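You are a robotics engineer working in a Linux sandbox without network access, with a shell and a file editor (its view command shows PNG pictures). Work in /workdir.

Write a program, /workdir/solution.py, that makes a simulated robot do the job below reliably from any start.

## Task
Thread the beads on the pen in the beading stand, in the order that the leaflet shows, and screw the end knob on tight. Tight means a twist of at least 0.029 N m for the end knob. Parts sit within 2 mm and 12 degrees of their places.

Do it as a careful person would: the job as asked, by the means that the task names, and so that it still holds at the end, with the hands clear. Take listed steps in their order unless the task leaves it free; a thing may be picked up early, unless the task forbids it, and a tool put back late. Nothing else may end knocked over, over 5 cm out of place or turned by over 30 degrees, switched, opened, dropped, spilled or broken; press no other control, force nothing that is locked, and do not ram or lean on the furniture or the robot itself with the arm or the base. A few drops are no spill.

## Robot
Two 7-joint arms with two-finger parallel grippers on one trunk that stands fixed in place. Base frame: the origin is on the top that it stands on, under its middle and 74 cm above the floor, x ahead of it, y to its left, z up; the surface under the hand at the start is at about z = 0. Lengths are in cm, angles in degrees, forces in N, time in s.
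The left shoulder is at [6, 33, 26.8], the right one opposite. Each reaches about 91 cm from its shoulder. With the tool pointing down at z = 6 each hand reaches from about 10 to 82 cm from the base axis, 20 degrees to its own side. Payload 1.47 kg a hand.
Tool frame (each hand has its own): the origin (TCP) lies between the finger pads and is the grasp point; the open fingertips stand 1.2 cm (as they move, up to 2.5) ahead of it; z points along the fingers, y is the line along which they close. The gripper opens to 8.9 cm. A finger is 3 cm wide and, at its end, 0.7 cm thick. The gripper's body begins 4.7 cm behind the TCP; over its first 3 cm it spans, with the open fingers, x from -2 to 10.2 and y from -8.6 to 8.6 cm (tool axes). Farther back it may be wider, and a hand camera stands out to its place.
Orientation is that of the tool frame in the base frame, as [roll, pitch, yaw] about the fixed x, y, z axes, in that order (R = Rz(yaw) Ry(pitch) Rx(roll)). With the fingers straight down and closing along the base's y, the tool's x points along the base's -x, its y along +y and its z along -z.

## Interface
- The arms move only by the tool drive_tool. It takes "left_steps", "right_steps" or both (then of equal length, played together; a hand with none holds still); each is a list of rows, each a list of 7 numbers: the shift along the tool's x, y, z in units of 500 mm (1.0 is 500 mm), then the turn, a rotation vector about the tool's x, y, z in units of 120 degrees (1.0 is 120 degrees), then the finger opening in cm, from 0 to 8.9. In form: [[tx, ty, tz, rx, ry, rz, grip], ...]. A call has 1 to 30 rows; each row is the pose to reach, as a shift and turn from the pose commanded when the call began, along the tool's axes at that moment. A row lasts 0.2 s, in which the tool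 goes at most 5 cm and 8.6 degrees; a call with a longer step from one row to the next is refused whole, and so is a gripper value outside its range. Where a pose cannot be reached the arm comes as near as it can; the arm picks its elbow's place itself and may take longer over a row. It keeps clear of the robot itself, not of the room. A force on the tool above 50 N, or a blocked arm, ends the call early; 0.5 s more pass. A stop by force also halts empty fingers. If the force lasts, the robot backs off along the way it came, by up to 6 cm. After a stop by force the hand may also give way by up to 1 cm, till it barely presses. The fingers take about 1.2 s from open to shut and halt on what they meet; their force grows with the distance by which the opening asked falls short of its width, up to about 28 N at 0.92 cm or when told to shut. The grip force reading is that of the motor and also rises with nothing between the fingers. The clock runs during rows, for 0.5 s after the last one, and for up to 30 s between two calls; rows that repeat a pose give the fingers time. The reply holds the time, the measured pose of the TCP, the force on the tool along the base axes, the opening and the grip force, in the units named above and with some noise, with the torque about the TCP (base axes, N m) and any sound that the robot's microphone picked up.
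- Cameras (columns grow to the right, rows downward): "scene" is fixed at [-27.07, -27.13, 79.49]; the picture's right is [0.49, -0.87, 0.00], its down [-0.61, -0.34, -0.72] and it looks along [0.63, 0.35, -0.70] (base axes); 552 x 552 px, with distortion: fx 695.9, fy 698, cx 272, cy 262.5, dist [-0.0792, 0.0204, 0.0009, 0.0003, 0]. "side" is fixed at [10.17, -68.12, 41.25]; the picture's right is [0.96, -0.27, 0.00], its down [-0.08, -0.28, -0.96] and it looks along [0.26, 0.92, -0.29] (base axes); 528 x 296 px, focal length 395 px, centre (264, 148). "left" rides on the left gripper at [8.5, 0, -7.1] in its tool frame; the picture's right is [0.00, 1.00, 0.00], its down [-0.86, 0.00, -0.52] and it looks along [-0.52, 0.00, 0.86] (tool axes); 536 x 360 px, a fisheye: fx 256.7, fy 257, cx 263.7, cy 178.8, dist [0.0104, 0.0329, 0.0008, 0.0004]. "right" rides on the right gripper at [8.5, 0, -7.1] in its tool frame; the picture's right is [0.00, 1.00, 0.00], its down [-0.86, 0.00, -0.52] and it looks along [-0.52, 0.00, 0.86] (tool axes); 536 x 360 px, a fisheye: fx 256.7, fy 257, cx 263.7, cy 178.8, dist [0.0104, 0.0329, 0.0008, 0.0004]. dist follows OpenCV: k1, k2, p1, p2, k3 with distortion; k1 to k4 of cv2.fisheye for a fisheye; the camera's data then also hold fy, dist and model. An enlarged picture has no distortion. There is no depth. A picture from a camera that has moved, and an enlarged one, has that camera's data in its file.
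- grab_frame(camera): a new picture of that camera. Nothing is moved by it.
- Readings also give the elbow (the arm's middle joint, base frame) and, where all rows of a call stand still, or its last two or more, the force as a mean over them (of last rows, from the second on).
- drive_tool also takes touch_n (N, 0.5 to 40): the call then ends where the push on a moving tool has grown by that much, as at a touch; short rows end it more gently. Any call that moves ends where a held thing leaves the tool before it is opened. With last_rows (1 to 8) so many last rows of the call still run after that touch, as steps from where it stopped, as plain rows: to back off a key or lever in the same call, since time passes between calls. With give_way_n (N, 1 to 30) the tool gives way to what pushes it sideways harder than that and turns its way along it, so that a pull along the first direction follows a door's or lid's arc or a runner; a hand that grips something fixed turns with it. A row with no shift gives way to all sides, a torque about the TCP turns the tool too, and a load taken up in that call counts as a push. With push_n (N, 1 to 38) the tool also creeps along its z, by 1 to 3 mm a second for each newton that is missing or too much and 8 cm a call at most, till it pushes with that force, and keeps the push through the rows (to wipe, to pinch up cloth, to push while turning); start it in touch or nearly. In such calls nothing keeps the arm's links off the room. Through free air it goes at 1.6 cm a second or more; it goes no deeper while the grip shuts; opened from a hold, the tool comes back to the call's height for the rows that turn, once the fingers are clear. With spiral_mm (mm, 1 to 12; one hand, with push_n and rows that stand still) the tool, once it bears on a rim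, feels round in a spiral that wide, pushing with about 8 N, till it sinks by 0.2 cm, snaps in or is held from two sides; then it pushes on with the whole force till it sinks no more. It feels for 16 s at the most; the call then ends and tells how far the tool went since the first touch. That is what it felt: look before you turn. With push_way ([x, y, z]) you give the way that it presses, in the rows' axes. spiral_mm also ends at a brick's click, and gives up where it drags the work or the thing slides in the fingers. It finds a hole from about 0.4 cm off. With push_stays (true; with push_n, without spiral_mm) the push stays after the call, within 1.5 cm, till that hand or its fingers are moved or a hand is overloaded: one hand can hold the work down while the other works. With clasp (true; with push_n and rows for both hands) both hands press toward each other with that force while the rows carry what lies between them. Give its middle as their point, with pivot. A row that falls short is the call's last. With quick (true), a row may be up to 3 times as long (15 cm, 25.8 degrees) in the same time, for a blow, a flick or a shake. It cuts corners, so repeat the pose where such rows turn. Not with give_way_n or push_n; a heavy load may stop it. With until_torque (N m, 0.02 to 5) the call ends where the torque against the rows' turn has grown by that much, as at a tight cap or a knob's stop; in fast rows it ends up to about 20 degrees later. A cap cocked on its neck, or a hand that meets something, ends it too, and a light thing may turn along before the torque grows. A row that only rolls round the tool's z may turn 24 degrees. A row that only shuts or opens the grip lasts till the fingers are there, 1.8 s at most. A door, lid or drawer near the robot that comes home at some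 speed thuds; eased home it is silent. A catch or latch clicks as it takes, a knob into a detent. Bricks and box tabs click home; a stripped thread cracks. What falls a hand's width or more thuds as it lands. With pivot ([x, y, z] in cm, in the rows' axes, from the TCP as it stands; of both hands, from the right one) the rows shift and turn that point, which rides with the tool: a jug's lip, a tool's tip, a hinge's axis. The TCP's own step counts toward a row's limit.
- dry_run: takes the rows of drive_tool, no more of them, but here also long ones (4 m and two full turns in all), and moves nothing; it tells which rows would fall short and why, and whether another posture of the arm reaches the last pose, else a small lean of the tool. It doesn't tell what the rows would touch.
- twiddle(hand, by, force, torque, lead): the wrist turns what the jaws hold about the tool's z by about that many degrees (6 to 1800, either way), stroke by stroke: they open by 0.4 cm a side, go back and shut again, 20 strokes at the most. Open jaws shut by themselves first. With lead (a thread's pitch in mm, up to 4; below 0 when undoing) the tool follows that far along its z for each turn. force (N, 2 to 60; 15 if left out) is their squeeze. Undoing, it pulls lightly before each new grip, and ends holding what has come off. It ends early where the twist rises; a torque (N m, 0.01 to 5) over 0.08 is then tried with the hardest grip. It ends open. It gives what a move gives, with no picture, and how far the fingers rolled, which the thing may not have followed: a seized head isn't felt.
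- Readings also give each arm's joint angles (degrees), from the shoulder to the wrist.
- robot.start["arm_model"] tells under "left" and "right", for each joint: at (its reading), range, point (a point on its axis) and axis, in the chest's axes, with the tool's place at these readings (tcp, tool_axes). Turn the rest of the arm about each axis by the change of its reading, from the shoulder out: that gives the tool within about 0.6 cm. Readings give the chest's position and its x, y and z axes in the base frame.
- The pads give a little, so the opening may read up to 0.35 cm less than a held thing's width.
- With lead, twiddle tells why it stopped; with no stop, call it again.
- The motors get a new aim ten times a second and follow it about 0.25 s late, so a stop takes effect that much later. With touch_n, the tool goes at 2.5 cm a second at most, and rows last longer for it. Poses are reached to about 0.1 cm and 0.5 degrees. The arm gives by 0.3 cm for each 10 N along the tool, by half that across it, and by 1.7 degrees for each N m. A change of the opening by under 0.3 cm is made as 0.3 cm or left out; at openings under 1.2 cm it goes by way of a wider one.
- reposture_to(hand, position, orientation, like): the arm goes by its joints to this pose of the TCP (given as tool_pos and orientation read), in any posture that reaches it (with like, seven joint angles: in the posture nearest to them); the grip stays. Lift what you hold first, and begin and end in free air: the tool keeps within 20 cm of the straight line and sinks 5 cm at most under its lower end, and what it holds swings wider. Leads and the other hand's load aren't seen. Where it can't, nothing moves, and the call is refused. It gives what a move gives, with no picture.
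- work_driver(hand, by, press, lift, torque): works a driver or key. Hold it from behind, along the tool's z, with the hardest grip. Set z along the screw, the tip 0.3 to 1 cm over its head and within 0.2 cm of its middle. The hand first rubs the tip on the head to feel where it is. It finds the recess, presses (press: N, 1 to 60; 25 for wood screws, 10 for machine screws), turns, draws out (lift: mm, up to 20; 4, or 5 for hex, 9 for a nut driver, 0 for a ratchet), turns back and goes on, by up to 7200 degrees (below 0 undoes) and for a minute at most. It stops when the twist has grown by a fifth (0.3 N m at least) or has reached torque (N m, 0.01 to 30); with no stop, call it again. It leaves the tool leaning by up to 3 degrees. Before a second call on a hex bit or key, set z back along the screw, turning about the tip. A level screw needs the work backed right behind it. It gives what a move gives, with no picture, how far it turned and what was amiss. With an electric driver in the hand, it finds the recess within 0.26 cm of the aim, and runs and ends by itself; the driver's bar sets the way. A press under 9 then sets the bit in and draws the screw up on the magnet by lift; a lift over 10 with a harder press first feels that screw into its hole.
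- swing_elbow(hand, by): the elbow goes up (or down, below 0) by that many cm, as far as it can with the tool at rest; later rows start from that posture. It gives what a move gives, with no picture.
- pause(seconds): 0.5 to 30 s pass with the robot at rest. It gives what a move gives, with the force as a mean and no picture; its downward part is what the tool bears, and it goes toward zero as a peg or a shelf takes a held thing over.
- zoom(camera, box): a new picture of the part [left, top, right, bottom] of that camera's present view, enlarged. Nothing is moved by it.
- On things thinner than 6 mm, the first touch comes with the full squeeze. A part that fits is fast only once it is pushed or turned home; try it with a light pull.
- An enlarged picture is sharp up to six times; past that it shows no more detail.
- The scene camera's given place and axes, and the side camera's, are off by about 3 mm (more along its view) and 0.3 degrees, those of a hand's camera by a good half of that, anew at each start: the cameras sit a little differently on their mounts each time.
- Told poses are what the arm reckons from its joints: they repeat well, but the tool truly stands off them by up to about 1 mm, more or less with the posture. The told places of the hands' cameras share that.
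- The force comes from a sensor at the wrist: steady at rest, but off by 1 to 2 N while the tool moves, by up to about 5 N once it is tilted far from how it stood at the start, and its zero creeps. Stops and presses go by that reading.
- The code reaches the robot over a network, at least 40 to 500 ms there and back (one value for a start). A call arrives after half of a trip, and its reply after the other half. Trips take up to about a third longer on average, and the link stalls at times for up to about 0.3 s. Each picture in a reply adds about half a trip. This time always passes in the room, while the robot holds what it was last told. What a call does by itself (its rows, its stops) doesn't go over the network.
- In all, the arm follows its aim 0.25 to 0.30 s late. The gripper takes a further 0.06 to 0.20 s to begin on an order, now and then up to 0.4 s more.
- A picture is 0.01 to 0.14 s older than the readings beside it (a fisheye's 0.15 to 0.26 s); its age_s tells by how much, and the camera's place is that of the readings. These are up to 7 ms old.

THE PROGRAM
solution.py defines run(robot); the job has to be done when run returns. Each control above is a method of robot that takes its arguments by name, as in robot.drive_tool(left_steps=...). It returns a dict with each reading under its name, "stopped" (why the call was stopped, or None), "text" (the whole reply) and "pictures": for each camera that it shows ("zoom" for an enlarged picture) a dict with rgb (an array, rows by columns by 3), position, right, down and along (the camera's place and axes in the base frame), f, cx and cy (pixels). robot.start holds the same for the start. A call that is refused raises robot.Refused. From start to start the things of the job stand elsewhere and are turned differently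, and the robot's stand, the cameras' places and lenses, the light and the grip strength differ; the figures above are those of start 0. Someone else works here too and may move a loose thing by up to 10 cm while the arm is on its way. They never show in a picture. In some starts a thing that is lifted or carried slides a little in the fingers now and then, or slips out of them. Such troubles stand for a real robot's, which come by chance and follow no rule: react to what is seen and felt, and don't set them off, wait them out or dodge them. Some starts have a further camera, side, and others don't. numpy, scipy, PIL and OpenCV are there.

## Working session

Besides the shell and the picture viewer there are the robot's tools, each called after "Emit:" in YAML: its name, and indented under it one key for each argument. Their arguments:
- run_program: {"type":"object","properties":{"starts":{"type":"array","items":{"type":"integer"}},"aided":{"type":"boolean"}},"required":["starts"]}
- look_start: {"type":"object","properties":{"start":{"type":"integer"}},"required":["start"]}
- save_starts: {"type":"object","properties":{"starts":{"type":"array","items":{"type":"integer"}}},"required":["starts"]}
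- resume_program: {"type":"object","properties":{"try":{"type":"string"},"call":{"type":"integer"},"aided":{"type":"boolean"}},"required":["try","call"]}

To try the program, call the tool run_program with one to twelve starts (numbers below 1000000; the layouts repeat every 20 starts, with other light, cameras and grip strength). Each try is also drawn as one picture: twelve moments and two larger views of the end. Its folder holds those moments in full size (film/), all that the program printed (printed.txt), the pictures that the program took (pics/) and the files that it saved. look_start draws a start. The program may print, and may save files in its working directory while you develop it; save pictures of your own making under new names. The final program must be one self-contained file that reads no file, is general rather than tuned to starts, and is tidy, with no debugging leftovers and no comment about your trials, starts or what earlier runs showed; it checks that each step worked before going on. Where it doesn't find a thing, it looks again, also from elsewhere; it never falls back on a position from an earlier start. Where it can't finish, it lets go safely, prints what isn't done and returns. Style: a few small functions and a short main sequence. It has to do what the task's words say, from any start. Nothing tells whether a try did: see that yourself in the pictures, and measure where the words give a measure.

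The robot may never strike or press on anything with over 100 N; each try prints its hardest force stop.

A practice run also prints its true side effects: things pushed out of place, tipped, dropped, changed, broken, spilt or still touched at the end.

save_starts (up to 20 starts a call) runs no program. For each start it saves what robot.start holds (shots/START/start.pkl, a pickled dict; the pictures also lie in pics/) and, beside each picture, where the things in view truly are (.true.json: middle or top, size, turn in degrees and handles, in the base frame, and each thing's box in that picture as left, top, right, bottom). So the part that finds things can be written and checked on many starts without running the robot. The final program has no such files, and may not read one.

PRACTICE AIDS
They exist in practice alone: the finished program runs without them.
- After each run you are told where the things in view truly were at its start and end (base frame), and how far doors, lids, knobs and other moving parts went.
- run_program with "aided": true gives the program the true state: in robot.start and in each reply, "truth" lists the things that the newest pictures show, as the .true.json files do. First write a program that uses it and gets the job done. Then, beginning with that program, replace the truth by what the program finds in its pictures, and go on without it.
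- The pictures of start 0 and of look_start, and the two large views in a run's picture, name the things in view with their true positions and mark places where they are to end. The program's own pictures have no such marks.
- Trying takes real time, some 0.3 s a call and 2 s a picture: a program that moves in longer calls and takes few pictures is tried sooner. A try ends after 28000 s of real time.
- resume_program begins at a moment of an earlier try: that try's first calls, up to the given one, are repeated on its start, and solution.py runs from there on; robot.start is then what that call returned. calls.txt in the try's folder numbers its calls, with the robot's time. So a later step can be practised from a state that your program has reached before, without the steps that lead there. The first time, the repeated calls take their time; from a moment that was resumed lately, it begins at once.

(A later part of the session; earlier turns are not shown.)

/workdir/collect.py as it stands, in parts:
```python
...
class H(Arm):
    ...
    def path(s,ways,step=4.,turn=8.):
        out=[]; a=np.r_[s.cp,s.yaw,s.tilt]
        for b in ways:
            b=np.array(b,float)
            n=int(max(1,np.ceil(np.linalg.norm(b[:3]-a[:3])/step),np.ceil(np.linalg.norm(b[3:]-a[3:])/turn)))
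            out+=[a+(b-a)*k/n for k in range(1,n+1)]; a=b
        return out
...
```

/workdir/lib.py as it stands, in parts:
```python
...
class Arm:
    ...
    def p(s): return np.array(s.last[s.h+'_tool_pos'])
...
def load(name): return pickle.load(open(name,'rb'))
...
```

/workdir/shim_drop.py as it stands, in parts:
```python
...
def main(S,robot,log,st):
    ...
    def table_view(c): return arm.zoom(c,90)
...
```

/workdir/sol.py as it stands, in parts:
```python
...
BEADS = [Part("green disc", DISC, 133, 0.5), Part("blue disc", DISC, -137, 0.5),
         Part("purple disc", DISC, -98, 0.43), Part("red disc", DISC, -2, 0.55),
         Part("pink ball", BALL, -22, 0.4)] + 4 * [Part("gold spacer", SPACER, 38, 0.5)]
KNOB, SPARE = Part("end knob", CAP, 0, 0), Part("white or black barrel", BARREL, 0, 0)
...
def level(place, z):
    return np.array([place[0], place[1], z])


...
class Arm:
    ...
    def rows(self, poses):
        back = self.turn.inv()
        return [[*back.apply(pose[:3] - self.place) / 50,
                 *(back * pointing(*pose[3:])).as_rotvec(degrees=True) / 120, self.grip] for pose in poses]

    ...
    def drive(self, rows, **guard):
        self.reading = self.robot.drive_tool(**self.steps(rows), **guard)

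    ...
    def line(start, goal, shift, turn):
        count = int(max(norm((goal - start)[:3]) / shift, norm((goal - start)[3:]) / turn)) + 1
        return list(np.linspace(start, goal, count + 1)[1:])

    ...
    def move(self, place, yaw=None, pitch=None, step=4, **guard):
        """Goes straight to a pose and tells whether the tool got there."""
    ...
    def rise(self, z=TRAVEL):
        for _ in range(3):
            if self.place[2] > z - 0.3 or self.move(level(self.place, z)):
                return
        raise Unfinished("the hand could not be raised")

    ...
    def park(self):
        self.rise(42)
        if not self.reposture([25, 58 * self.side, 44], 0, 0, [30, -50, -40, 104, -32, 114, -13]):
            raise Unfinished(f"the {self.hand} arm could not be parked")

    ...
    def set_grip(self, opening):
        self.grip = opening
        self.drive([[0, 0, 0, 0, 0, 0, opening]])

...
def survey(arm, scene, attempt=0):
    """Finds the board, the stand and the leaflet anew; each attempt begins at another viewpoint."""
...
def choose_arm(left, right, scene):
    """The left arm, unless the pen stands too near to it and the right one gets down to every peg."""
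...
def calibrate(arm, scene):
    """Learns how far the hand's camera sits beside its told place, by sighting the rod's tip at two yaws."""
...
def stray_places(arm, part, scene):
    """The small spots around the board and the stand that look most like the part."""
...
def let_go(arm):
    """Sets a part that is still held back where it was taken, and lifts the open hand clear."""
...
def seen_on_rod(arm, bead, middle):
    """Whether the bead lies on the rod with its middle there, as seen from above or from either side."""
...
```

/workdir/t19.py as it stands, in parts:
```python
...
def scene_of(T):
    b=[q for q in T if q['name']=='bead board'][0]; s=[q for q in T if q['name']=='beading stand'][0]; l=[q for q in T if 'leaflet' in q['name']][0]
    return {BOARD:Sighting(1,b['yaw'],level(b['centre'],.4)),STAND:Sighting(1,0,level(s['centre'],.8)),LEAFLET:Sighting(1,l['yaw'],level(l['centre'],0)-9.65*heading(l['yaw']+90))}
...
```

```bash
cd /workdir && cat > t20.py <<'E'
from t19 import *
class A:
    def __init__(s,c): s.c=c
    def zoom(s,*a): return s.c
for d in sorted(glob.glob('runs/028*')):
    T=sum([load(f)['truth'] for f in sorted(glob.glob(d+'/z/*main.pkl'))],[]); scene=scene_of(T)
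    for f in sorted(glob.glob(d+'/z/*table_view.pkl'))[:3:2]:
        c=load(f); t0=time.time(); out=[]
        for part in BEADS[:6]+[KNOB]:
            P=stray_places(A(c),part,scene)
            def name(p):
                t=min(T,key=lambda q:norm((q['centre']-p)[:2])+abs(q['centre'][2]-p[2])/5); e=norm((t['centre']-p)[:2])
                return f"{t['name'][:4]}{t['centre'][2]:.1f}/{e:.1f}" if e<1.3 else '-'
            out.append(f"   {part.name:12}"+' '.join(name(p).ljust(12) for p in P))
        print(f,round(time.time()-t0)); print('\n'.join(out),flush=True)
E
timeout 570 python t20.py
```

```text
runs/028_start205/z/043_table_view.pkl 4
   green disc  disc0.4/0.7  end 0.7/0.6  -            -           
   blue disc   disc1.4/0.2  barr2.9/1.1  -            -           
   purple disc disc1.4/0.2  -            barr2.9/1.1  -           
   red disc    disc0.7/0.6  spac2.5/0.3  spac2.5/0.4  spac0.3/0.7 
   pink ball   disc0.7/0.9  spac2.5/0.2  barr2.9/0.3  spac2.5/0.2 
   gold spacer spac0.3/0.6  spac0.3/0.5  spac2.5/0.3  disc0.7/0.9 
   end knob    barr2.9/0.9  end 0.7/0.6  -            -           
runs/028_start205/z/046_table_view.pkl 3
   green disc  disc0.4/0.7  -            end 0.7/0.7  -           
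   blue disc   disc1.4/0.1  barr2.9/0.4  -            -           
   purple disc disc1.4/0.1  -            barr2.9/0.4  -           
   red disc    disc0.7/0.4  spac2.5/0.1  spac0.3/0.7  spac2.5/0.1 
   pink ball   disc0.7/0.9  bead2.6/1.0  spac2.5/0.2  bead2.6/1.0 
   gold spacer spac0.3/0.6  spac0.3/0.7  spac2.5/0.2  spac2.5/0.3 
   end knob    barr2.9/0.5  -            -            -           
runs/028_start209/z/057_table_view.pkl 3
   green disc  disc1.4/0.4  barr2.9/1.3  -            -           
   blue disc   disc1.4/0.4  barr2.9/1.3  -            -           
   purple disc disc1.4/0.4  barr2.9/1.3  glit2.3/1.2  -           
   red disc    disc1.4/0.4  spac2.5/0.6  glit2.3/1.2  spac2.5/0.7 
   pink ball   glit2.3/0.6  disc1.4/0.2  spac2.5/0.4  -           
   gold spacer spac0.3/0.2  spac0.3/0.2  disc1.4/0.6  spac2.5/0.5 
   end knob    barr2.9/1.1  -            -            -           
runs/028_start209/z/060_table_view.pkl 3
   green disc  disc1.4/0.4  -            spac0.3/0.2  -           
   blue disc   disc1.4/0.3  barr2.9/0.6  disc1.4/1.2  -           
   purple disc disc1.4/0.3  disc1.4/1.2  barr2.9/0.6  -           
   red disc    disc1.4/0.4  -            spac2.5/0.8  spac0.3/0.2 
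   pink ball   glit2.3/0.9  disc1.4/0.3  spac2.5/0.4  spac2.5/0.2 
   gold spacer spac0.3/0.1  spac0.3/0.1  disc1.4/0.6  spac2.5/0.4 
   end knob    barr2.9/0.6  -            -            -           
runs/028_start210/z/043_table_view.pkl 4
   green disc  disc1.4/0.2  end 0.7/0.2  barr2.9/0.9  -           
   blue disc   disc0.4/0.2  disc0.4/0.3  barr2.9/0.9  -           
   purple disc disc0.4/0.3  disc0.4/0.2  barr2.9/0.9  glit2.3/0.9 
   red disc    disc0.4/0.1  glit2.3/0.9  spac1.3/0.1  glit2.3/0.3 
   pink ball   glit2.3/0.4  disc0.4/0.6  spac2.5/0.3  barr2.9/0.3 
   gold spacer spac1.3/0.2  spac0.3/0.3  disc0.4/0.1  spac2.5/0.3 
   end knob    barr2.9/0.8  end 0.7/0.2  -            -           
runs/028_start210/z/046_table_view.pkl 3
   green disc  disc1.4/0.2  end 0.7/0.2  -            -           
   blue disc   disc0.4/0.4  barr2.9/0.4  -            -           
   purple disc disc0.4/0.4  barr2.9/0.4  -            -           
   red disc    disc0.4/0.3  glit2.3/1.1  spac1.3/0.0  spac2.5/0.4 
   pink ball   glit2.3/0.6  disc0.4/0.6  bead2.6/0.7  spac2.5/0.2 
   gold spacer spac1.3/0.1  spac0.3/0.3  disc0.4/0.1  spac2.5/0.3 
   end knob    barr2.9/0.4  end 0.7/0.3  -            -           
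runs/028_start211/z/045_table_view.pkl 3
   green disc  disc0.4/0.5  end 0.7/0.4  -            -           
   blue disc   disc1.4/0.0  disc1.4/1.1  -            -           
   purple disc disc1.4/0.0  disc1.4/1.1  -            -           
   red disc    disc0.4/0.4  spac1.3/0.0  spac2.5/0.3  spac1.3/0.1 
   pink ball   disc0.4/0.7  spac2.5/0.1  spac2.5/0.1  spac1.3/0.3 
   gold spacer spac1.3/0.2  spac1.3/0.1  disc0.4/0.1  spac2.5/0.1 
   end knob    disc1.4/1.1  end 0.7/0.4  -            -           
runs/028_start211/z/048_table_view.pkl 3
   green disc  disc0.4/0.2  end 0.7/0.4  -            -           
   blue disc   disc1.4/0.0  barr2.9/0.5  -            -           
   purple disc disc1.4/0.0  barr2.9/0.5  -            -           
   red disc    disc0.4/0.4  spac1.3/0.0  spac1.3/0.0  spac2.5/0.3 
   pink ball   disc0.4/0.9  spac2.5/0.2  spac2.5/0.1  spac1.3/0.6 
   gold spacer spac1.3/0.2  spac1.3/0.2  disc0.4/0.2  spac2.5/0.0 
   end knob    -            barr2.9/0.4  end 0.7/0.4  -           
```

```bash
cd /workdir && cat > shim_stray.py <<'E'
import sys; sys.path.insert(0,'/workdir')
import importlib, dev, numpy as np, json
importlib.reload(dev)
CFG=json.load(open('/workdir/cfg.json'))
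def main(S,robot,log,st):
    globals().update({k:v for k,v in S.items() if not k.startswith('__') and k!='run'})
    rng=np.random.default_rng(int(abs(robot.start['left_tool_pos'][0])*100)+CFG['seed'])
    def drop(arm,part,scene):
        way=level(scene[STAND].place,24)-arm.place; a=arm.place+way*rng.uniform(0,0.55)+rng.normal(0,1.5,3)*[1,1,0]
        pitch=-rng.uniform(*CFG['pitch']); arm.move(a,pitch=pitch)
        poses=arm.line(arm.pose,arm.pose+np.r_[3*way/norm(way),0,0],0.75,6); arm.grip=part.shape.width+1.2
        arm.drive(arm.rows(poses)); arm.move(arm.place,pitch=0); robot.pause(seconds=2); log('DROP',part.name,a,round(pitch))
    real=S['stray_places']
    def cheat(arm,part,scene):
        P=real(arm,part,scene); key={'end knob':'knob','pink ball':'ball','gold spacer':'spacer'}.get(part.name,'disc')
        T=[q for q in st['truth'] if key in q['name'] and q['centre'][2]<2.42]
        for q in T: log('TRUE',q,'rank',[i for i,p in enumerate(P) if norm((p-q['centre'])[:2])<1])
        return [level(q['centre'],P[0][2] if P else 1)+[.3,-.2,0] for q in T] if CFG['cheat'] else P
    S['stray_places']=cheat
    arm,right=Arm(robot,'left'),Arm(robot,'right'); scene={}
    right.park(); arm.rise(42); survey(arm,scene); arm=choose_arm(arm,right,scene); arm.set_grip(3.2); calibrate(arm,scene)
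    top=COLLAR_TOP
    for k,n in CFG['parts']:
        part=(BEADS+[KNOB])[k]
        try:
            for i in range(n):
                hold=S['pick'](arm,part,scene); drop(arm,part,scene)
                if CFG['cheat']: S['likely_places'],keep=(lambda *a:[]),S.get('_lp',S['likely_places']); S['_lp']=keep
            hold=S['pick'](arm,part,scene); tip=S['set_on_rod'](arm,part,hold,top,scene)
            if part is KNOB: print(part.name,hold.pitch,tip)
            else:
                ok=tip is not None and seen_on_rod(arm,part,level(tip,top+part.shape.height/2)); print(part.name,hold.pitch,ok); top+=ok*part.shape.height
        except Unfinished as e: print('FAIL',e); let_go(arm)
        if '_lp' in S: S['likely_places']=S['_lp']
def run(robot): dev.run(robot,main)
E
echo '{"seed":0,"pitch":[35,55],"cheat":true,"parts":[[9,2]]}' > cfg.json; cp shim_stray.py solution.py
```

```text
(no output)
```

Emit:
run_program:
  starts: [213,214,215,216,218,201]
  aided: true

```text
start 213: the program ran to its end; ended at 247 s after 123 calls; force stops 0; side effects: none; picture: runs/029_start213/film.png
truly, at the start (base frame, cm): beadable pen middle [23.0, 17.5, 9.2], turned -90.0 degrees; disc bead middle [29.7, -5.4, 2.6], turned 89.0 degrees; spacer bead middle [25.4, 7.3, 2.5], turned 89.0 degrees; disc bead middle [25.1, -9.5, 2.6], turned 89.0 degrees; spacer bead middle [25.3, 3.1, 2.5], turned 89.0 degrees; glitter ball bead middle [29.9, 3.0, 3.1], turned 89.0 degrees; spacer bead middle [25.2, -1.1, 2.5], turned 89.0 degrees; disc bead middle [29.6, -13.8, 2.6], turned 89.0 degrees; spacer bead middle [25.1, -5.3, 2.5], turned 89.0 degrees; disc bead middle [25.0, -13.7, 2.6], turned 89.0 degrees; end knob middle [30.0, 7.2, 2.9], turned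 89.0 degrees; beading leaflet middle [49.1, 13.5, 13.3], turned -89.0 degrees; barrel bead middle [29.8, -1.2, 2.9], turned 89.0 degrees; beading stand middle [23.0, 17.5, 2.6], turned -90.0 degrees; bead board middle [27.5, -3.2, 1.3], turned -91.0 degrees; barrel bead middle [29.7, -9.6, 2.9], turned 89.0 degrees
truly, at the end (base frame, cm): beadable pen middle [23.0, 17.5, 9.2], turned -89.0 degrees; disc bead middle [29.7, -5.4, 2.6], turned 89.0 degrees; spacer bead middle [25.4, 7.3, 2.5], turned 89.0 degrees; disc bead middle [25.1, -9.5, 2.6], turned 89.0 degrees; spacer bead middle [25.3, 3.1, 2.5], turned 89.0 degrees; glitter ball bead middle [29.9, 3.0, 3.1], turned 89.0 degrees; spacer bead middle [25.2, -1.1, 2.5], turned 89.0 degrees; disc bead middle [29.6, -13.8, 2.6], turned 89.0 degrees; spacer bead middle [25.1, -5.3, 2.5], turned 89.0 degrees; disc bead middle [25.0, -13.7, 2.6], turned 89.0 degrees; end knob middle [23.0, 17.5, 17.4], turned -127.0 degrees; beading stand middle [23.0, 17.5, 2.6], turned -90.0 degrees; barrel bead middle [29.8, -1.2, 2.9], turned 89.0 degrees; beading leaflet middle [49.1, 13.5, 13.3], turned -89.0 degrees; bead board middle [27.5, -3.2, 1.3], turned -91.0 degrees; barrel bead middle [29.7, -9.6, 2.9], turned 89.0 degrees
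end knob 0.0 [23.   17.44 17.  ]

start 214: the program ran to its end; ended at 298 s after 165 calls; force stops 0; side effects: none; picture: runs/029_start214/film.png
truly, at the start (base frame, cm): beadable pen middle [23.0, 7.5, 9.2], turned -90.0 degrees; disc bead middle [28.8, -16.2, 2.6], turned 69.0 degrees; spacer bead middle [29.0, -2.8, 2.5], turned 69.0 degrees; disc bead middle [23.1, -18.5, 2.6], turned 69.0 degrees; spacer bead middle [27.5, -6.7, 2.5], turned 69.0 degrees; glitter ball bead middle [31.8, -8.3, 3.1], turned 69.0 degrees; spacer bead middle [26.0, -10.6, 2.5], turned 69.0 degrees; disc bead middle [25.9, -24.0, 2.6], turned 69.0 degrees; spacer bead middle [24.5, -14.6, 2.5], turned 69.0 degrees; disc bead middle [21.6, -22.4, 2.6], turned 69.0 degrees; end knob middle [33.3, -4.4, 2.9], turned 69.0 degrees; folded purple t-shirt middle [43.0, -43.0, 3.1], turned -89.0 degrees; folded purple t-shirt middle [44.0, -42.6, 1.0], turned -91.0 degrees; beading leaflet middle [52.1, -0.2, 13.3], turned -79.0 degrees; barrel bead middle [30.3, -12.2, 2.9], turned 69.0 degrees; barrel bead middle [27.4, -20.1, 2.9], turned 69.0 degrees
truly, at the end (base frame, cm): beadable pen middle [23.0, 7.5, 9.2], turned -90.0 degrees; disc bead middle [28.8, -16.2, 2.6], turned 69.0 degrees; spacer bead middle [28.9, -2.8, 2.5], turned 68.0 degrees; disc bead middle [23.1, -18.5, 2.6], turned 70.0 degrees; spacer bead middle [27.5, -6.7, 2.5], turned 69.0 degrees; glitter ball bead middle [31.8, -8.3, 3.1], turned 69.0 degrees; spacer bead middle [26.0, -10.6, 2.5], turned 69.0 degrees; disc bead middle [25.9, -24.0, 2.6], turned 70.0 degrees; spacer bead middle [24.5, -14.6, 2.5], turned 69.0 degrees; disc bead middle [21.6, -22.4, 2.6],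 turned 70.0 degrees; end knob middle [39.5, 8.7, 0.6], turned 173.0 degrees; beading leaflet middle [52.1, -0.2, 13.3], turned -79.0 degrees; beading stand middle [23.0, 7.5, 2.6], turned -90.0 degrees; barrel bead middle [30.3, -12.2, 2.9], turned 69.0 degrees; bead board middle [27.4, -13.4, 1.3], turned -111.0 degrees; barrel bead middle [27.4, -20.1, 2.9], turned 70.0 degrees
FAIL the end knob could not be picked up

start 215: the program ran to its end; ended at 198 s after 123 calls; force stops 0; side effects: none; picture: runs/029_start215/film.png
truly, at the start (base frame, cm): beadable pen middle [28.0, 12.5, 9.2], turned -90.0 degrees; disc bead middle [24.7, -14.3, 2.6], turned 61.0 degrees; spacer bead middle [26.8, -1.1, 2.5], turned 61.0 degrees; disc bead middle [18.6, -15.7, 2.6], turned 61.0 degrees; spacer bead middle [24.8, -4.8, 2.5], turned 61.0 degrees; glitter ball bead middle [28.8, -7.0, 3.1], turned 61.0 degrees; spacer bead middle [22.7, -8.4, 2.5], turned 61.0 degrees; disc bead middle [20.5, -21.7, 2.6], turned 61.0 degrees; spacer bead middle [20.7, -12.1, 2.5], turned 61.0 degrees; disc bead middle [16.5, -19.4, 2.6], turned 61.0 degrees; end knob middle [30.9, -3.4, 2.9], turned 61.0 degrees; folded purple t-shirt middle [48.0, -37.9, 3.1], turned -89.0 degrees; folded purple t-shirt middle [49.0, -37.5, 1.0], turned -91.0 degrees; barrel bead middle [26.7, -10.7, 2.9], turned 61.0 degrees; bead board middle [23.7, -11.4, 1.3], turned -119.0 degrees; barrel bead middle [22.6, -18.0, 2.9], turned 61.0 degrees
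truly, at the end (base frame, cm): beadable pen middle [28.0, 12.5, 9.2], turned -87.0 degrees; disc bead middle [24.6, -14.3, 2.6], turned 61.0 degrees; spacer bead middle [26.8, -1.1, 2.5], turned 61.0 degrees; disc bead middle [18.6, -15.7, 2.6], turned 61.0 degrees; spacer bead middle [24.7, -4.8, 2.5], turned 61.0 degrees; glitter ball bead middle [28.8, -7.0, 3.1], turned 61.0 degrees; disc bead middle [20.5, -21.6, 2.6], turned 61.0 degrees; spacer bead middle [20.6, -12.1, 2.5], turned 61.0 degrees; disc bead middle [16.5, -19.4, 2.6], turned 61.0 degrees; end knob middle [28.1, 12.4, 17.4], turned -112.0 degrees; beading stand middle [28.0, 12.5, 2.6], turned -90.0 degrees; barrel bead middle [26.7, -10.7, 2.9], turned 61.0 degrees; beading leaflet middle [56.1, 13.2, 13.3], turned -78.0 degrees; bead board middle [23.7, -11.4, 1.3], turned -119.0 degrees; barrel bead middle [22.6, -18.0, 2.9], turned 61.0 degrees
end knob 0.0 [28.01 12.45 17.  ]

start 216: the program ran to its end; ended at 193 s after 115 calls; force stops 0; side effects: none; picture: runs/029_start216/film.png
truly, at the start (base frame, cm): beadable pen middle [18.0, 7.5, 9.2], turned -90.0 degrees; disc bead middle [24.8, -14.2, 2.6], turned 92.0 degrees; spacer bead middle [19.8, -1.8, 2.5], turned 92.0 degrees; disc bead middle [20.4, -18.6, 2.6], turned 92.0 degrees; spacer bead middle [19.9, -6.0, 2.5], turned 92.0 degrees; glitter ball bead middle [24.5, -5.8, 3.1], turned 92.0 degrees; spacer bead middle [20.1, -10.2, 2.5], turned 92.0 degrees; disc bead middle [25.1, -22.6, 2.6], turned 92.0 degrees; spacer bead middle [20.2, -14.4, 2.5], turned 92.0 degrees; disc bead middle [20.5, -22.8, 2.6], turned 92.0 degrees; end knob middle [24.4, -1.6, 2.9], turned 92.0 degrees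; beading leaflet middle [44.3, -6.6, 13.3], turned -79.0 degrees; barrel bead middle [24.7, -10.0, 2.9], turned 92.0 degrees; barrel bead middle [25.0, -18.4, 2.9], turned 92.0 degrees; folded purple t-shirt middle [38.0, -43.0, 3.1], turned -89.0 degrees; bead board middle [22.4, -12.2, 1.3], turned -88.0 degrees
truly, at the end (base frame, cm): beadable pen middle [18.0, 7.5, 9.2], turned -90.0 degrees; disc bead middle [24.8, -14.2, 2.6], turned 92.0 degrees; spacer bead middle [19.8, -1.8, 2.5], turned 92.0 degrees; disc bead middle [20.4, -18.6, 2.6], turned 92.0 degrees; glitter ball bead middle [24.5, -5.8, 3.1], turned 92.0 degrees; disc bead middle [25.1, -22.6, 2.6], turned 92.0 degrees; disc bead middle [20.5, -22.8, 2.6], turned 92.0 degrees; end knob middle [16.9, 4.7, 2.0], turned -4.0 degrees; beading stand middle [18.0, 7.5, 2.6], turned -90.0 degrees; barrel bead middle [24.7, -10.0, 2.9], turned 92.0 degrees; bead board middle [22.4, -12.2, 1.3], turned -88.0 degrees; barrel bead middle [25.0, -18.4, 2.9], turned 92.0 degrees; beading leaflet middle [44.3, -6.6, 13.3], turned -79.0 degrees
FAIL the end knob could not be picked up

start 218: the program ran to its end; ended at 369 s after 167 calls; force stops 0; side effects: none; picture: runs/029_start218/film.png
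truly, at the start (base frame, cm): beadable pen middle [28.0, 22.5, 9.2], turned -90.0 degrees; disc bead middle [32.4, -0.6, 2.6], turned 70.0 degrees; spacer bead middle [32.4, 12.8, 2.5], turned 70.0 degrees; disc bead middle [26.6, -3.0, 2.6], turned 70.0 degrees; spacer bead middle [31.0, 8.8, 2.5], turned 70.0 degrees; glitter ball bead middle [35.3, 7.2, 3.1], turned 70.0 degrees; spacer bead middle [29.5, 4.9, 2.5], turned 70.0 degrees; disc bead middle [29.5, -8.5, 2.6], turned 70.0 degrees; spacer bead middle [28.1, 0.9, 2.5], turned 70.0 degrees; disc bead middle [25.2, -7.0, 2.6], turned 70.0 degrees; end knob middle [36.7, 11.2, 2.9], turned 70.0 degrees; beading leaflet middle [56.0, 22.4, 13.3], turned -85.0 degrees; beading stand middle [28.0, 22.5, 2.6], turned -90.0 degrees; barrel bead middle [31.0, -4.6, 2.9], turned 70.0 degrees; barrel bead middle [33.8, 3.3, 2.9], turned 70.0 degrees; bead board middle [31.0, 2.1, 1.3], turned -110.0 degrees
truly, at the end (base frame, cm): beadable pen middle [28.0, 22.5, 9.2], turned -90.0 degrees; disc bead middle [32.4, -0.6, 2.6], turned 70.0 degrees; spacer bead middle [32.4, 12.8, 2.5], turned 70.0 degrees; disc bead middle [26.6, -3.0, 2.6], turned 70.0 degrees; spacer bead middle [31.0, 8.8, 2.5], turned 70.0 degrees; glitter ball bead middle [35.3, 7.2, 3.1], turned 70.0 degrees; spacer bead middle [29.5, 4.9, 2.5], turned 70.0 degrees; disc bead middle [29.5, -8.5, 2.6], turned 70.0 degrees; spacer bead middle [28.1, 0.9, 2.5], turned 70.0 degrees; disc bead middle [25.2, -7.0, 2.6], turned 70.0 degrees; end knob middle [28.4, 13.7, 0.6], turned -46.0 degrees; beading stand middle [28.0, 22.5, 2.6], turned -90.0 degrees; barrel bead middle [33.8, 3.3, 2.9], turned 70.0 degrees; bead board middle [31.0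, 2.1, 1.3], turned -110.0 degrees; barrel bead middle [31.0, -4.6, 2.9], turned 70.0 degrees; beading leaflet middle [56.0, 22.4, 13.3], turned -85.0 degrees
FAIL the end knob could not be picked up

start 201: the program ran to its end; ended at 323 s after 158 calls; force stops 0; side effects: none; picture: runs/029_start201/film.png
truly, at the start (base frame, cm): beadable pen middle [18.0, 22.5, 9.2], turned -90.0 degrees; disc bead middle [15.8, -1.3, 2.6], turned 76.0 degrees; spacer bead middle [14.4, 12.0, 2.5], turned 76.0 degrees; disc bead middle [10.3, -4.3, 2.6], turned 76.0 degrees; spacer bead middle [13.4, 8.0, 2.5], turned 76.0 degrees; glitter ball bead middle [17.8, 6.9, 3.1], turned 76.0 degrees; spacer bead middle [12.3, 3.9, 2.5], turned 76.0 degrees; disc bead middle [13.8, -9.5, 2.6], turned 76.0 degrees; spacer bead middle [11.3, -0.2, 2.5], turned 76.0 degrees; disc bead middle [9.3, -8.3, 2.6], turned 76.0 degrees; end knob middle [18.8, 10.9, 2.9], turned 76.0 degrees; beading leaflet middle [42.7, 11.2, 13.3], turned -69.0 degrees; folded purple t-shirt middle [38.0, -28.0, 3.1], turned -89.0 degrees; folded purple t-shirt middle [39.0, -27.6, 1.0], turned -91.0 degrees; beading stand middle [18.0, 22.5, 2.6], turned -90.0 degrees; barrel bead middle [16.8, 2.8, 2.9], turned 76.0 degrees
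truly, at the end (base frame, cm): beadable pen middle [18.0, 22.5, 9.2], turned -90.0 degrees; disc bead middle [15.8, -1.3, 2.6], turned 76.0 degrees; spacer bead middle [14.4, 12.0, 2.5], turned 76.0 degrees; disc bead middle [10.3, -4.3, 2.6], turned 76.0 degrees; spacer bead middle [13.4, 8.0, 2.5], turned 76.0 degrees; glitter ball bead middle [17.8, 6.9, 3.1], turned 76.0 degrees; spacer bead middle [12.3, 3.9, 2.5], turned 76.0 degrees; disc bead middle [13.8, -9.5, 2.6], turned 76.0 degrees; spacer bead middle [11.3, -0.2, 2.5], turned 76.0 degrees; disc bead middle [9.3, -8.3, 2.6], turned 76.0 degrees; end knob middle [29.3, 14.4, 0.6], turned -140.0 degrees; beading leaflet middle [42.7, 11.2, 13.3], turned -69.0 degrees; beading stand middle [18.0, 22.5, 2.6], turned -90.0 degrees; barrel bead middle [16.8, 2.8, 2.9], turned 76.0 degrees; bead board middle [14.1, 1.3, 1.3], turned -104.0 degrees; barrel bead middle [14.8, -5.4, 2.9], turned 76.0 degrees
FAIL the end knob could not be picked up
```

```bash
cd /workdir; ls; wc -l sol.py; cat sol.py | sed -n 1,420p
```

```text
__pycache__
cfg.json
collect.py
collect2.py
dev.py
last.sh
lay.py
lib.py
mont.py
p1.py
p2.py
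p3.py
p4.py
p5.py
p6.py
pics
probe.py
rep.py
runs
shim.py
shim_drop.py
shim_leaf.py
shim_stray.py
shots
sol.py
sol_v1.py
sol_v2.py
sol_v3.py
solution.py
start0
t1.py
t10.py
t11.py
t12.py
t13.py
t14.py
t15.py
t16.py
t17.py
t18.py
t19.py
t2.py
t20.py
t3.py
t4.py
t5.py
t6.py
t7.py
t8.py
t9.py
tr.py
v
vis.py
761 sol.py
"""Threads the beads on the pen in the leaflet's order and screws the end knob on tight.

Lengths are in cm and angles in degrees, in the base frame. A pose is (x, y, z, yaw, pitch): the tool points
down at pitch 0, its yaw is the way in which the hand camera stands out, and a pitch leans it to that side.
"""
from collections import namedtuple
from itertools import product

import cv2
import numpy as np
from numpy.linalg import norm
from scipy.optimize import linear_sum_assignment
from scipy.spatial.transform import Rotation

X, Y, Z = np.eye(3)

Shape = namedtuple("Shape", "width height profile turn", defaults=[Rotation.identity()])
Part = namedtuple("Part", "name shape hue saturation")
Outline = namedtuple("Outline", "name z length width radius yaws")
Sighting = namedtuple("Sighting", "score yaw place")
Hold = namedtuple("Hold", "centre pitch")  # the part's middle in the tool's frame; the pitch that sets it upright


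def mirrored(*half):
    return tuple((radius, sign * z) for radius, z in half for sign in (1, -1))


# The kit. A profile lists (radius, height over the middle) of a body that is round about z.
DISC = Shape(1.46, 0.75, mirrored((0.74, 0.14), (0.73, 0.265), (0.675, 0.34)))
SPACER = Shape(1.16, 0.5, mirrored((0.585, 0.115), (0.575, 0.19), (0.545, 0.235)))
BALL = Shape(2.0, 1.78, mirrored((0.985, 0.12), (0.968, 0.38), (0.864, 0.62), (0.697, 0.8), (0.493, 0.88)))
CAP = Shape(1.28, 1.4, ((0.606, -0.7), (0.61, 0.18), (0.59, 0.4), (0.477, 0.58), (0.14, 0.7)))
BARREL = Shape(1.1, 1.3, mirrored((0.545, 0.45), (0.47, 0.63)))
BEADS = [Part("green disc", DISC, 133, 0.5), Part("blue disc", DISC, -137, 0.5),
         Part("purple disc", DISC, -98, 0.43), Part("red disc", DISC, -2, 0.55),
         Part("pink ball", BALL, -22, 0.4)] + 4 * [Part("gold spacer", SPACER, 38, 0.5)]
KNOB, SPARE = Part("end knob", CAP, 0, 0), Part("white or black barrel", BARREL, 0, 0)
BOARD = Outline("bead board", 0.4, 13, 5, 0, range(0, 180, 3))
STAND = Outline("beading stand", 0.8, 0, 0, 4.6, range(1))
LEAFLET = Outline("leaflet", 0, 21, 0, 0, range(-126, -53, 3))
PEGS = [(along, across) for along in np.linspace(-10.5, 10.5, 6) for across in (-2.3, 2.3)]
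BOARD_TOP, PEG_TOP, STAND_TOP, COLLAR_TOP, ROD_TIP = 1.0, 2.2, 1.4, 9.35, 17.0

# The robot. Fixtures are (x, y, radius); the hand is taken as balls of HAND_RADIUS about points in the tool's frame.
FINGERTIPS, TRAVEL, DEEPEST = 2.5, 24, 13.2
FIXTURES = [(2, 0, 6.2), (6, 33, 7.2), (6, -33, 7.2)]
HAND = np.array([(0, y, -8) for y in (-5, -2.5, 0, 2.5, 5)] + [(3.5, 0, -8), (7, 0, -8), (0, 0, -18), (0, 0, -28)])
HAND_RADIUS = 3.8
VIEWS = [(12, 8, 41, 0), (8, -2, 40, -30), (7, 14, 42, 25), (18, 6, 45, 0)]
WORK_AREA = (23, -3)
NUDGES = [(0, 0), (-0.15, 0), (0.15, 0), (0, 0.15), (0, -0.15), (-0.3, 0), (0.3, 0)]
TIGHT = 0.036


class Unfinished(Exception):
    """A step of the job could not be done."""


def heading(yaw):
    return np.array([np.cos(np.radians(yaw)), np.sin(np.radians(yaw)), 0])


def bearing(way):
    return np.degrees(np.arctan2(way[1], way[0]))


def wrap(angle):
    return (angle + 180) % 360 - 180


def level(place, z):
    return np.array([place[0], place[1], z])


def pointing(yaw, pitch):
    return Rotation.from_euler("xyz", [180, pitch, yaw], degrees=True)


# ---------------------------------------------------------------- pictures

def project(picture, points):
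    """Pixels of points in a fisheye picture or an enlarged one."""
    axes = np.array([picture["right"], picture["down"], picture["along"]])
    seen = (points - picture["position"]) @ axes.T
    if picture.get("model") == "fisheye":
        off_axis = np.hypot(seen[..., 0], seen[..., 1]) + 1e-9
        angle = np.arctan2(off_axis, seen[..., 2])
        scale = angle * np.polyval([*picture["dist"][::-1], 1], angle ** 2) / off_axis
    else:
        scale = 1 / np.maximum(seen[..., 2], 1e-3)
    focal = picture["f"], picture.get("fy", picture["f"])
    return (seen[..., :2] * scale[..., None] * focal + (picture["cx"], picture["cy"])).astype(np.float32)


def flatten(picture, centre, half, scale, across=X, up=Y):
    """A square of a plane as seen from straight on, at scale pixels per cm, and the pixels' places."""
    steps = np.arange(-half * scale, half * scale + 1) / scale
    points = centre + steps[:, None, None] * across + steps[:, None] * up
    image = cv2.remap(picture["rgb"], project(picture, points), None, cv2.INTER_LINEAR)
    return image.astype(np.float32), points


def colour(rgb):
    """Hue and saturation as the angle and length of a complex number."""
    return rgb @ np.exp(2j * np.pi * np.arange(3) / 3) / (rgb.max(-1) + 1e-3)


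def median_rgb(picture, centre, half):
    return np.median(flatten(picture, centre, half, 12)[0], (0, 1))


def colour_error(picture, centre, part, on_board):
    """How far the colour at centre, taken against the grey of a place on the board, is from the part's."""
    tint = colour(median_rgb(picture, centre, 0.5) / (median_rgb(picture, level(on_board, BOARD.z), 2) + 1))
    return abs(tint - part.saturation * np.exp(1j * np.radians(part.hue)))


def hue_error(picture, centre, bead):
    return abs(wrap(np.angle(colour(median_rgb(picture, centre, 0.45)), deg=True) - bead.hue))


def silhouette(picture, centre, shape):
    """Evenly spread points on the shape's outline as the camera sees it, and their normals there."""
    circle = np.array([heading(angle) for angle in range(0, 360, 3)])
    surface = shape.turn.apply(np.vstack([radius * circle + z * Z for radius, z in shape.profile]))
    pixels = project(picture, centre + surface)
    hull = cv2.convexHull(pixels, returnPoints=False)[:, 0]
    hull = np.r_[hull, hull[0]]
    length = np.r_[0, np.cumsum(norm(np.diff(pixels[hull], axis=0), axis=1))]
    even = np.linspace(0, length[-1], 90, endpoint=False)
    points = np.array([np.interp(even, length, axis) for axis in surface[hull].T]).T
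    pixels = project(picture, centre + points)
    tangents = np.roll(pixels, 1, 0) - np.roll(pixels, -1, 0)
    return points, tangents[:, ::-1] * (1, -1) / (norm(tangents, axis=1, keepdims=True) + 1e-6)


def gradients(picture, blur):
    """The picture's relative change of colour to the right and downward, kept in it for the next use."""
    if blur not in picture:
        image = cv2.GaussianBlur(np.float32(picture["rgb"]), (0, 0), blur)
        picture[blur] = [np.gradient(image, axis=axis) / image.mean() for axis in (1, 0)]
    return picture[blur]


def edge_scores(picture, centres, shape, blur):
    """For each centre, how well edges in the picture follow the shape's outline (1 at best)."""
    points, normals = silhouette(picture, centres.mean(0), shape)
    pixels = project(picture, centres[:, None] + points)
    gx, gy = (cv2.remap(gradient, pixels, None, cv2.INTER_LINEAR) for gradient in gradients(picture, blur))
    nx, ny = normals.T[:, :, None].astype(np.float32)
    across, along = norm(gx * nx + gy * ny, axis=2), norm(gx * ny - gy * nx, axis=2)
    return ((across - along) / (across + along + 0.025)).mean(1)


def fit_shape(pictures, shape, guess, reach):
    """The score and the place of the shape's best fit within reach (x, y, z) of a guess."""
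    centre = guess
    for step, blur in ((0.065, 2.5), (0.02, 1.5), (0.008, 1.2)):
        axes = [np.arange(-int(r / step), int(r / step) + 1) * step for r in reach]
        centres = centre + np.stack(np.meshgrid(*axes), -1).reshape(-1, 3)
        scores = np.mean([edge_scores(picture, centres, shape, blur) for picture in pictures], 0)
        centre, reach = centres[scores.argmax()], np.minimum(reach, 3 * step)
    return scores.max(), centre


def beyond(outline, yaw, x, y):
    """How far outside an outline, turned to that yaw, points lie that are given from its middle."""
    cos, sin, _ = heading(yaw)
    box = np.maximum(abs(x * cos + y * sin) - outline.length, abs(y * cos - x * sin) - outline.width)
    return np.hypot(x, y) - outline.radius if outline.radius else box


def match_outline(picture, outline, centre=WORK_AREA, half=45, scale=3):
    """Where the outline best parts a grey thing from the green table around it."""
    image, points = flatten(picture, level(centre, outline.z), half, scale)
    seen = image.any(2) & (points[..., 0] > 3)
    green = cv2.GaussianBlur(np.log(image + 8) @ np.float32([-0.5, 1, -0.5]), (0, 0), 0.7)
    green -= np.percentile(green[seen], 70)
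    table = np.float32(np.interp(green, [-0.36, -0.24, -0.08, -0.03], [0, -0.5, -0.5, 0.5]) * seen)
    size = int((outline.length + outline.radius + 2) * scale)
    steps = np.arange(-size, size + 1) / scale
    sightings = []
    for yaw in outline.yaws:
        outside = beyond(outline, yaw, steps[:, None], steps)
        kernel = np.clip(outside * scale, -1, 1) * (abs(outside) * scale < 4)
        kernel /= np.where(kernel > 0, kernel[kernel > 0].sum(), -kernel[kernel < 0].sum())
        scores = cv2.filter2D(table, -1, np.float32(kernel), borderType=cv2.BORDER_CONSTANT)
        best = np.unravel_index(scores.argmax(), scores.shape)
        sightings.append(Sighting(scores[best], yaw, points[best]))
    return max(sightings, key=lambda sighting: sighting.score)


def leaflet_axes(yaw):
    """The ways across and up the leaflet's face, which leans back by 30 degrees."""
    return np.array([heading(yaw), 0.5 * heading(yaw + 90) + 0.866 * Z])


def match_leaflet(picture, board):
    """Where, behind the board, the leaflet's foot and sides best part bright paper from green table."""
    bright_and_grey = np.log(np.float32(picture["rgb"]) + 8) @ np.float32([[1.7, 17], [0, -34], [1.7, 17]])
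    cues = cv2.GaussianBlur(bright_and_grey, (0, 0), 1)
    places = level(board.place, 0) + np.mgrid[5:38, -20:45, 0:1].reshape(3, -1).T
    rims = [[(u, margin) for u in range(-20, 21, 2)]
            + [(side * (LEAFLET.length - margin), v) for side in (-1, 1) for v in range(2, 12)]
            for margin in (0.9, -0.9)]
    sightings = []
    for yaw in LEAFLET.yaws:
        inside, outside = (cv2.remap(cues, project(picture, places[:, None] + rim @ leaflet_axes(yaw)), None,
                                     cv2.INTER_LINEAR, borderValue=(np.nan, np.nan)) for rim in rims)
        scores = np.nan_to_num(np.clip((inside - outside).min(2), 0, 1)).mean(1)
        sightings.append(Sighting(scores.max(), yaw, places[scores.argmax()]))
    return max(sightings, key=lambda sighting: sighting.score)


def icon_colours(picture, leaflet, scale=6):
    """Colours of the part icons in the leaflet's steps 2 to 10, which stand in rows of five."""
    across, up = leaflet_axes(leaflet.yaw)
    image, _ = flatten(picture, leaflet.place + 22 * up, 30, scale, across, up)
    image = cv2.GaussianBlur(image, (0, 0), 0.25 * scale)
    paper = cv2.morphologyEx(image, cv2.MORPH_CLOSE, np.ones((4 * scale + 1,) * 2))
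    colours = colour(image / (paper + 1))
    strength = np.float32(abs(colours) * (image / (paper + 1)).max(2))
    steps = np.arange(1, len(BEADS) + 1)
    grid = np.int32(scale * (30 + np.c_[7.97 * (steps % 5) - 12.8, 4.5 - 8.85 * (steps // 5)]))
    shifts = np.mgrid[-4 * scale:4 * scale, -2 * scale:2 * scale].reshape(2, -1).T
    nearby = cv2.dilate(strength, np.ones((scale + 1,) * 2))
    grid += max(shifts, key=lambda shift: np.log(nearby[tuple((grid + shift).T)] + 0.02).sum())
    cells = [np.s_[u - scale:u + scale, v - scale:v + scale] for u, v in grid]
    return np.array([colours[cell].flat[strength[cell].argmax()] for cell in cells])


# ---------------------------------------------------------------- the arm

class Arm:
    def __init__(self, robot, hand):
        self.robot, self.hand, self.reading = robot, hand, robot.start
        self.side = 1 if hand == "left" else -1
        self.shoulder = np.array([6, 33 * self.side, 0])
        self.yaw, self.pitch, self.grip = 180, 0, 8.9
        self.camera_error, self.last_grasp = np.zeros(3), None
        self.mount = self.frame(), self.place, self.turn

    def read(self, name):
        return np.array(self.reading[f"{self.hand}_{name}"])

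    @property
    def place(self):
        return self.read("tool_pos")

    @property
    def turn(self):
        return Rotation.from_euler("xyz", self.read("orientation"), degrees=True)

    @property
    def pose(self):
        x, y, z = self.turn.apply(np.eye(3))
        return np.r_[self.place, self.yaw + wrap(bearing(y) + 90 - self.yaw), bearing([-z[2], -x[2]])]

    def rows(self, poses):
        back = self.turn.inv()
        return [[*back.apply(pose[:3] - self.place) / 50,
                 *(back * pointing(*pose[3:])).as_rotvec(degrees=True) / 120, self.grip] for pose in poses]

    def steps(self, rows):
        return {f"{self.hand}_steps": np.array(rows, float).tolist()}

    def drive(self, rows, **guard):
        self.reading = self.robot.drive_tool(**self.steps(rows), **guard)

    @staticmethod
    def line(start, goal, shift, turn):
        count = int(max(norm((goal - start)[:3]) / shift, norm((goal - start)[3:]) / turn)) + 1
        return list(np.linspace(start, goal, count + 1)[1:])

    def reaches(self, *goals):
        """Whether the tool can go through these poses."""
        poses = [self.pose]
        for goal in goals:
            poses += self.line(poses[-1], np.array(goal), 30, 60)
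        return "every row is in reach" in self.robot.dry_run(**self.steps(self.rows(poses[1:])))["text"]

    def lowest(self, place):
        """How low the tool gets over a place before the elbow is fully folded."""
        out = norm((place - self.shoulder)[:2]) - 7.6
        return 2.1 + np.sqrt(max(16 ** 2 - out ** 2, 0))

    def move(self, place, yaw=None, pitch=None, step=4, **guard):
        """Goes straight to a pose and tells whether the tool got there."""
        goal = np.r_[place, self.yaw if yaw is None else yaw, self.pitch if pitch is None else pitch]
        for _ in range(4):
            poses = self.line(self.pose, goal, step, 6)
            self.drive(self.rows((poses + [goal])[:29]), **guard)
            self.yaw, self.pitch = poses[:29][-1][3:]
            if len(poses) <= 29 or self.reading["stopped"]:
                break
        return norm(self.place - place) < 0.3 and norm((self.pose - goal)[3:]) < 3

    def rise(self, z=TRAVEL):
        for _ in range(3):
            if self.place[2] > z - 0.3 or self.move(level(self.place, z)):
                return
        raise Unfinished("the hand could not be raised")

    def roll(self, angle):
        """Turns the tool clockwise on the spot, and returns the torque about the vertical once it rests."""
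        turns = np.linspace(0, angle, int(abs(angle) / 16) + 2)[1:]
        self.drive([[0, 0, 0, 0, 0, turn / 120, self.grip] for turn in [*turns, angle]])
        self.yaw -= angle
        return self.read("wrist_torque")[2]

    def reposture(self, place, yaw, pitch, like):
        """Goes to a pose in the posture nearest to those joint angles, and tells whether it could."""
        try:
            self.reading = self.robot.reposture_to(hand=self.hand, position=np.float64(place).tolist(),
                                                   orientation=[180, pitch, float(yaw)], like=like)
        except self.robot.Refused:
            return False
        self.yaw, self.pitch = yaw, pitch
        return True

    def park(self):
        self.rise(42)
        if not self.reposture([25, 58 * self.side, 44], 0, 0, [30, -50, -40, 104, -32, 114, -13]):
            raise Unfinished(f"the {self.hand} arm could not be parked")

    def overlook(self, place, yaw, pitch=0):
        """Goes to a pose high up, in a posture that leaves the wrist room to turn."""
        self.rise()
        self.move(place, pitch=0)
        swing = float(-self.side * bearing(place - self.shoulder))
        return self.reposture(place, yaw, pitch, [swing, -30, 0, 110, 0, 90, float(swing + self.side * yaw)])

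        self.grip = opening
        self.drive([[0, 0, 0, 0, 0, 0, opening]])

    def holds(self, shape):
        return abs(self.read("opening") - shape.width) < 0.13

    def corrected(self, picture):
        return {**picture, "position": picture["position"] - self.turn.apply(self.camera_error)}

    def frame(self):
        return self.corrected(self.robot.grab_frame(camera=self.hand)["pictures"][self.hand])

    def zoom(self, point, half):
        """An enlarged picture that reaches half pixels of the hand's camera to each side of a point."""
        picture, place, turn = self.mount
        pixel = project(picture, place + (turn * self.turn.inv()).apply(point - self.place))
        u, v = np.clip(pixel, half, np.array(picture["rgb"].shape[1::-1]) - half - 1).astype(int).tolist()
        reply = self.robot.zoom(camera=self.hand, box=[u - half, v - half, u + half, v + half])
        return self.corrected(reply["pictures"]["zoom"])


# ---------------------------------------------------------------- finding things

def survey(arm, scene, attempt=0):
    """Finds the board, the stand and the leaflet anew; each attempt begins at another viewpoint."""
    found = {}
    for *offset, yaw in np.roll(VIEWS, -attempt, 0):
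        arm.overlook(level(scene[BOARD].place if BOARD in scene else WORK_AREA, 0) + offset, yaw)
        picture = arm.frame()
        for outline in {BOARD, STAND} - set(found):
            if (sighting := match_outline(picture, outline)).score > 0.6:
                found[outline] = sighting
        if BOARD in found and (sighting := match_leaflet(picture, found[BOARD])).score > 0.4:
            found[LEAFLET] = sighting
        scene.update(found)
        if len(found) == 3:
            return
    for outline in {BOARD, STAND, LEAFLET} - set(scene):
        raise Unfinished(f"the {outline.name} was not found")


def read_leaflet(arm, scene):
    """The beads in the order of the leaflet's steps."""
    for attempt in range(len(VIEWS)):
        survey(arm, scene, attempt)
        facing = scene[LEAFLET].yaw - 90
        middle = scene[LEAFLET].place + 22 * leaflet_axes(scene[LEAFLET].yaw)[1]
        views = {yaw: level(middle + 24 * heading(yaw), 41) for yaw in range(facing - 45, facing + 46, 15)}
        yaw = sorted(views, key=lambda yaw: abs(norm((views[yaw] - arm.shoulder)[:2]) - 35)
                     + abs(yaw - facing) / 3)[attempt]
        if arm.overlook(views[yaw], yaw, 30):
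            icons = icon_colours(arm.zoom(middle, 165), scene[LEAFLET])
            errors = abs(wrap(np.angle(icons, deg=True)[:, None] - [bead.hue for bead in BEADS]))
            steps, beads = linear_sum_assignment(errors ** 2)
            if errors[steps, beads].max() < 25 and abs(icons).min() > 0.12:
                return [BEADS[bead] for bead in beads]
    raise Unfinished("the leaflet could not be read")


def peg_places(board):
    return [board.place + u * heading(board.yaw) + v * heading(board.yaw + 90) for u, v in PEGS]


def choose_arm(left, right, scene):
    """The left arm, unless the pen stands too near to it and the right one gets down to every peg."""
    if left.lowest(scene[STAND].place) < DEEPEST or max(map(right.lowest, peg_places(scene[BOARD]))) > 3.8:
        return left
    left.move(left.place)
    left.park()
    survey(right, scene)
    return right


def leaflet_gap(points, scene):
    """How far in front of the leaflet's face the points lie, on the level."""
    return (scene[LEAFLET].place - points) @ heading(scene[LEAFLET].yaw + 90) + 0.577 * points[:, 2]


def clearance(pose, scene):
    """The least room, up to 4 cm, between the hand at this pose and the things that stand around."""
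    points = pose[:3] + pointing(*pose[3:]).apply(HAND)
    posts = FIXTURES + ([(*scene[STAND].place[:2], 1.4)] if pose[2] < DEEPEST else [])
    gaps = [norm(points[:, :2] - (x, y), axis=1) - radius for x, y, radius in posts]
    return min(np.min([*gaps, leaflet_gap(points, scene) - 2.2]) - HAND_RADIUS, 4)


def go_over(arm, pose):
```

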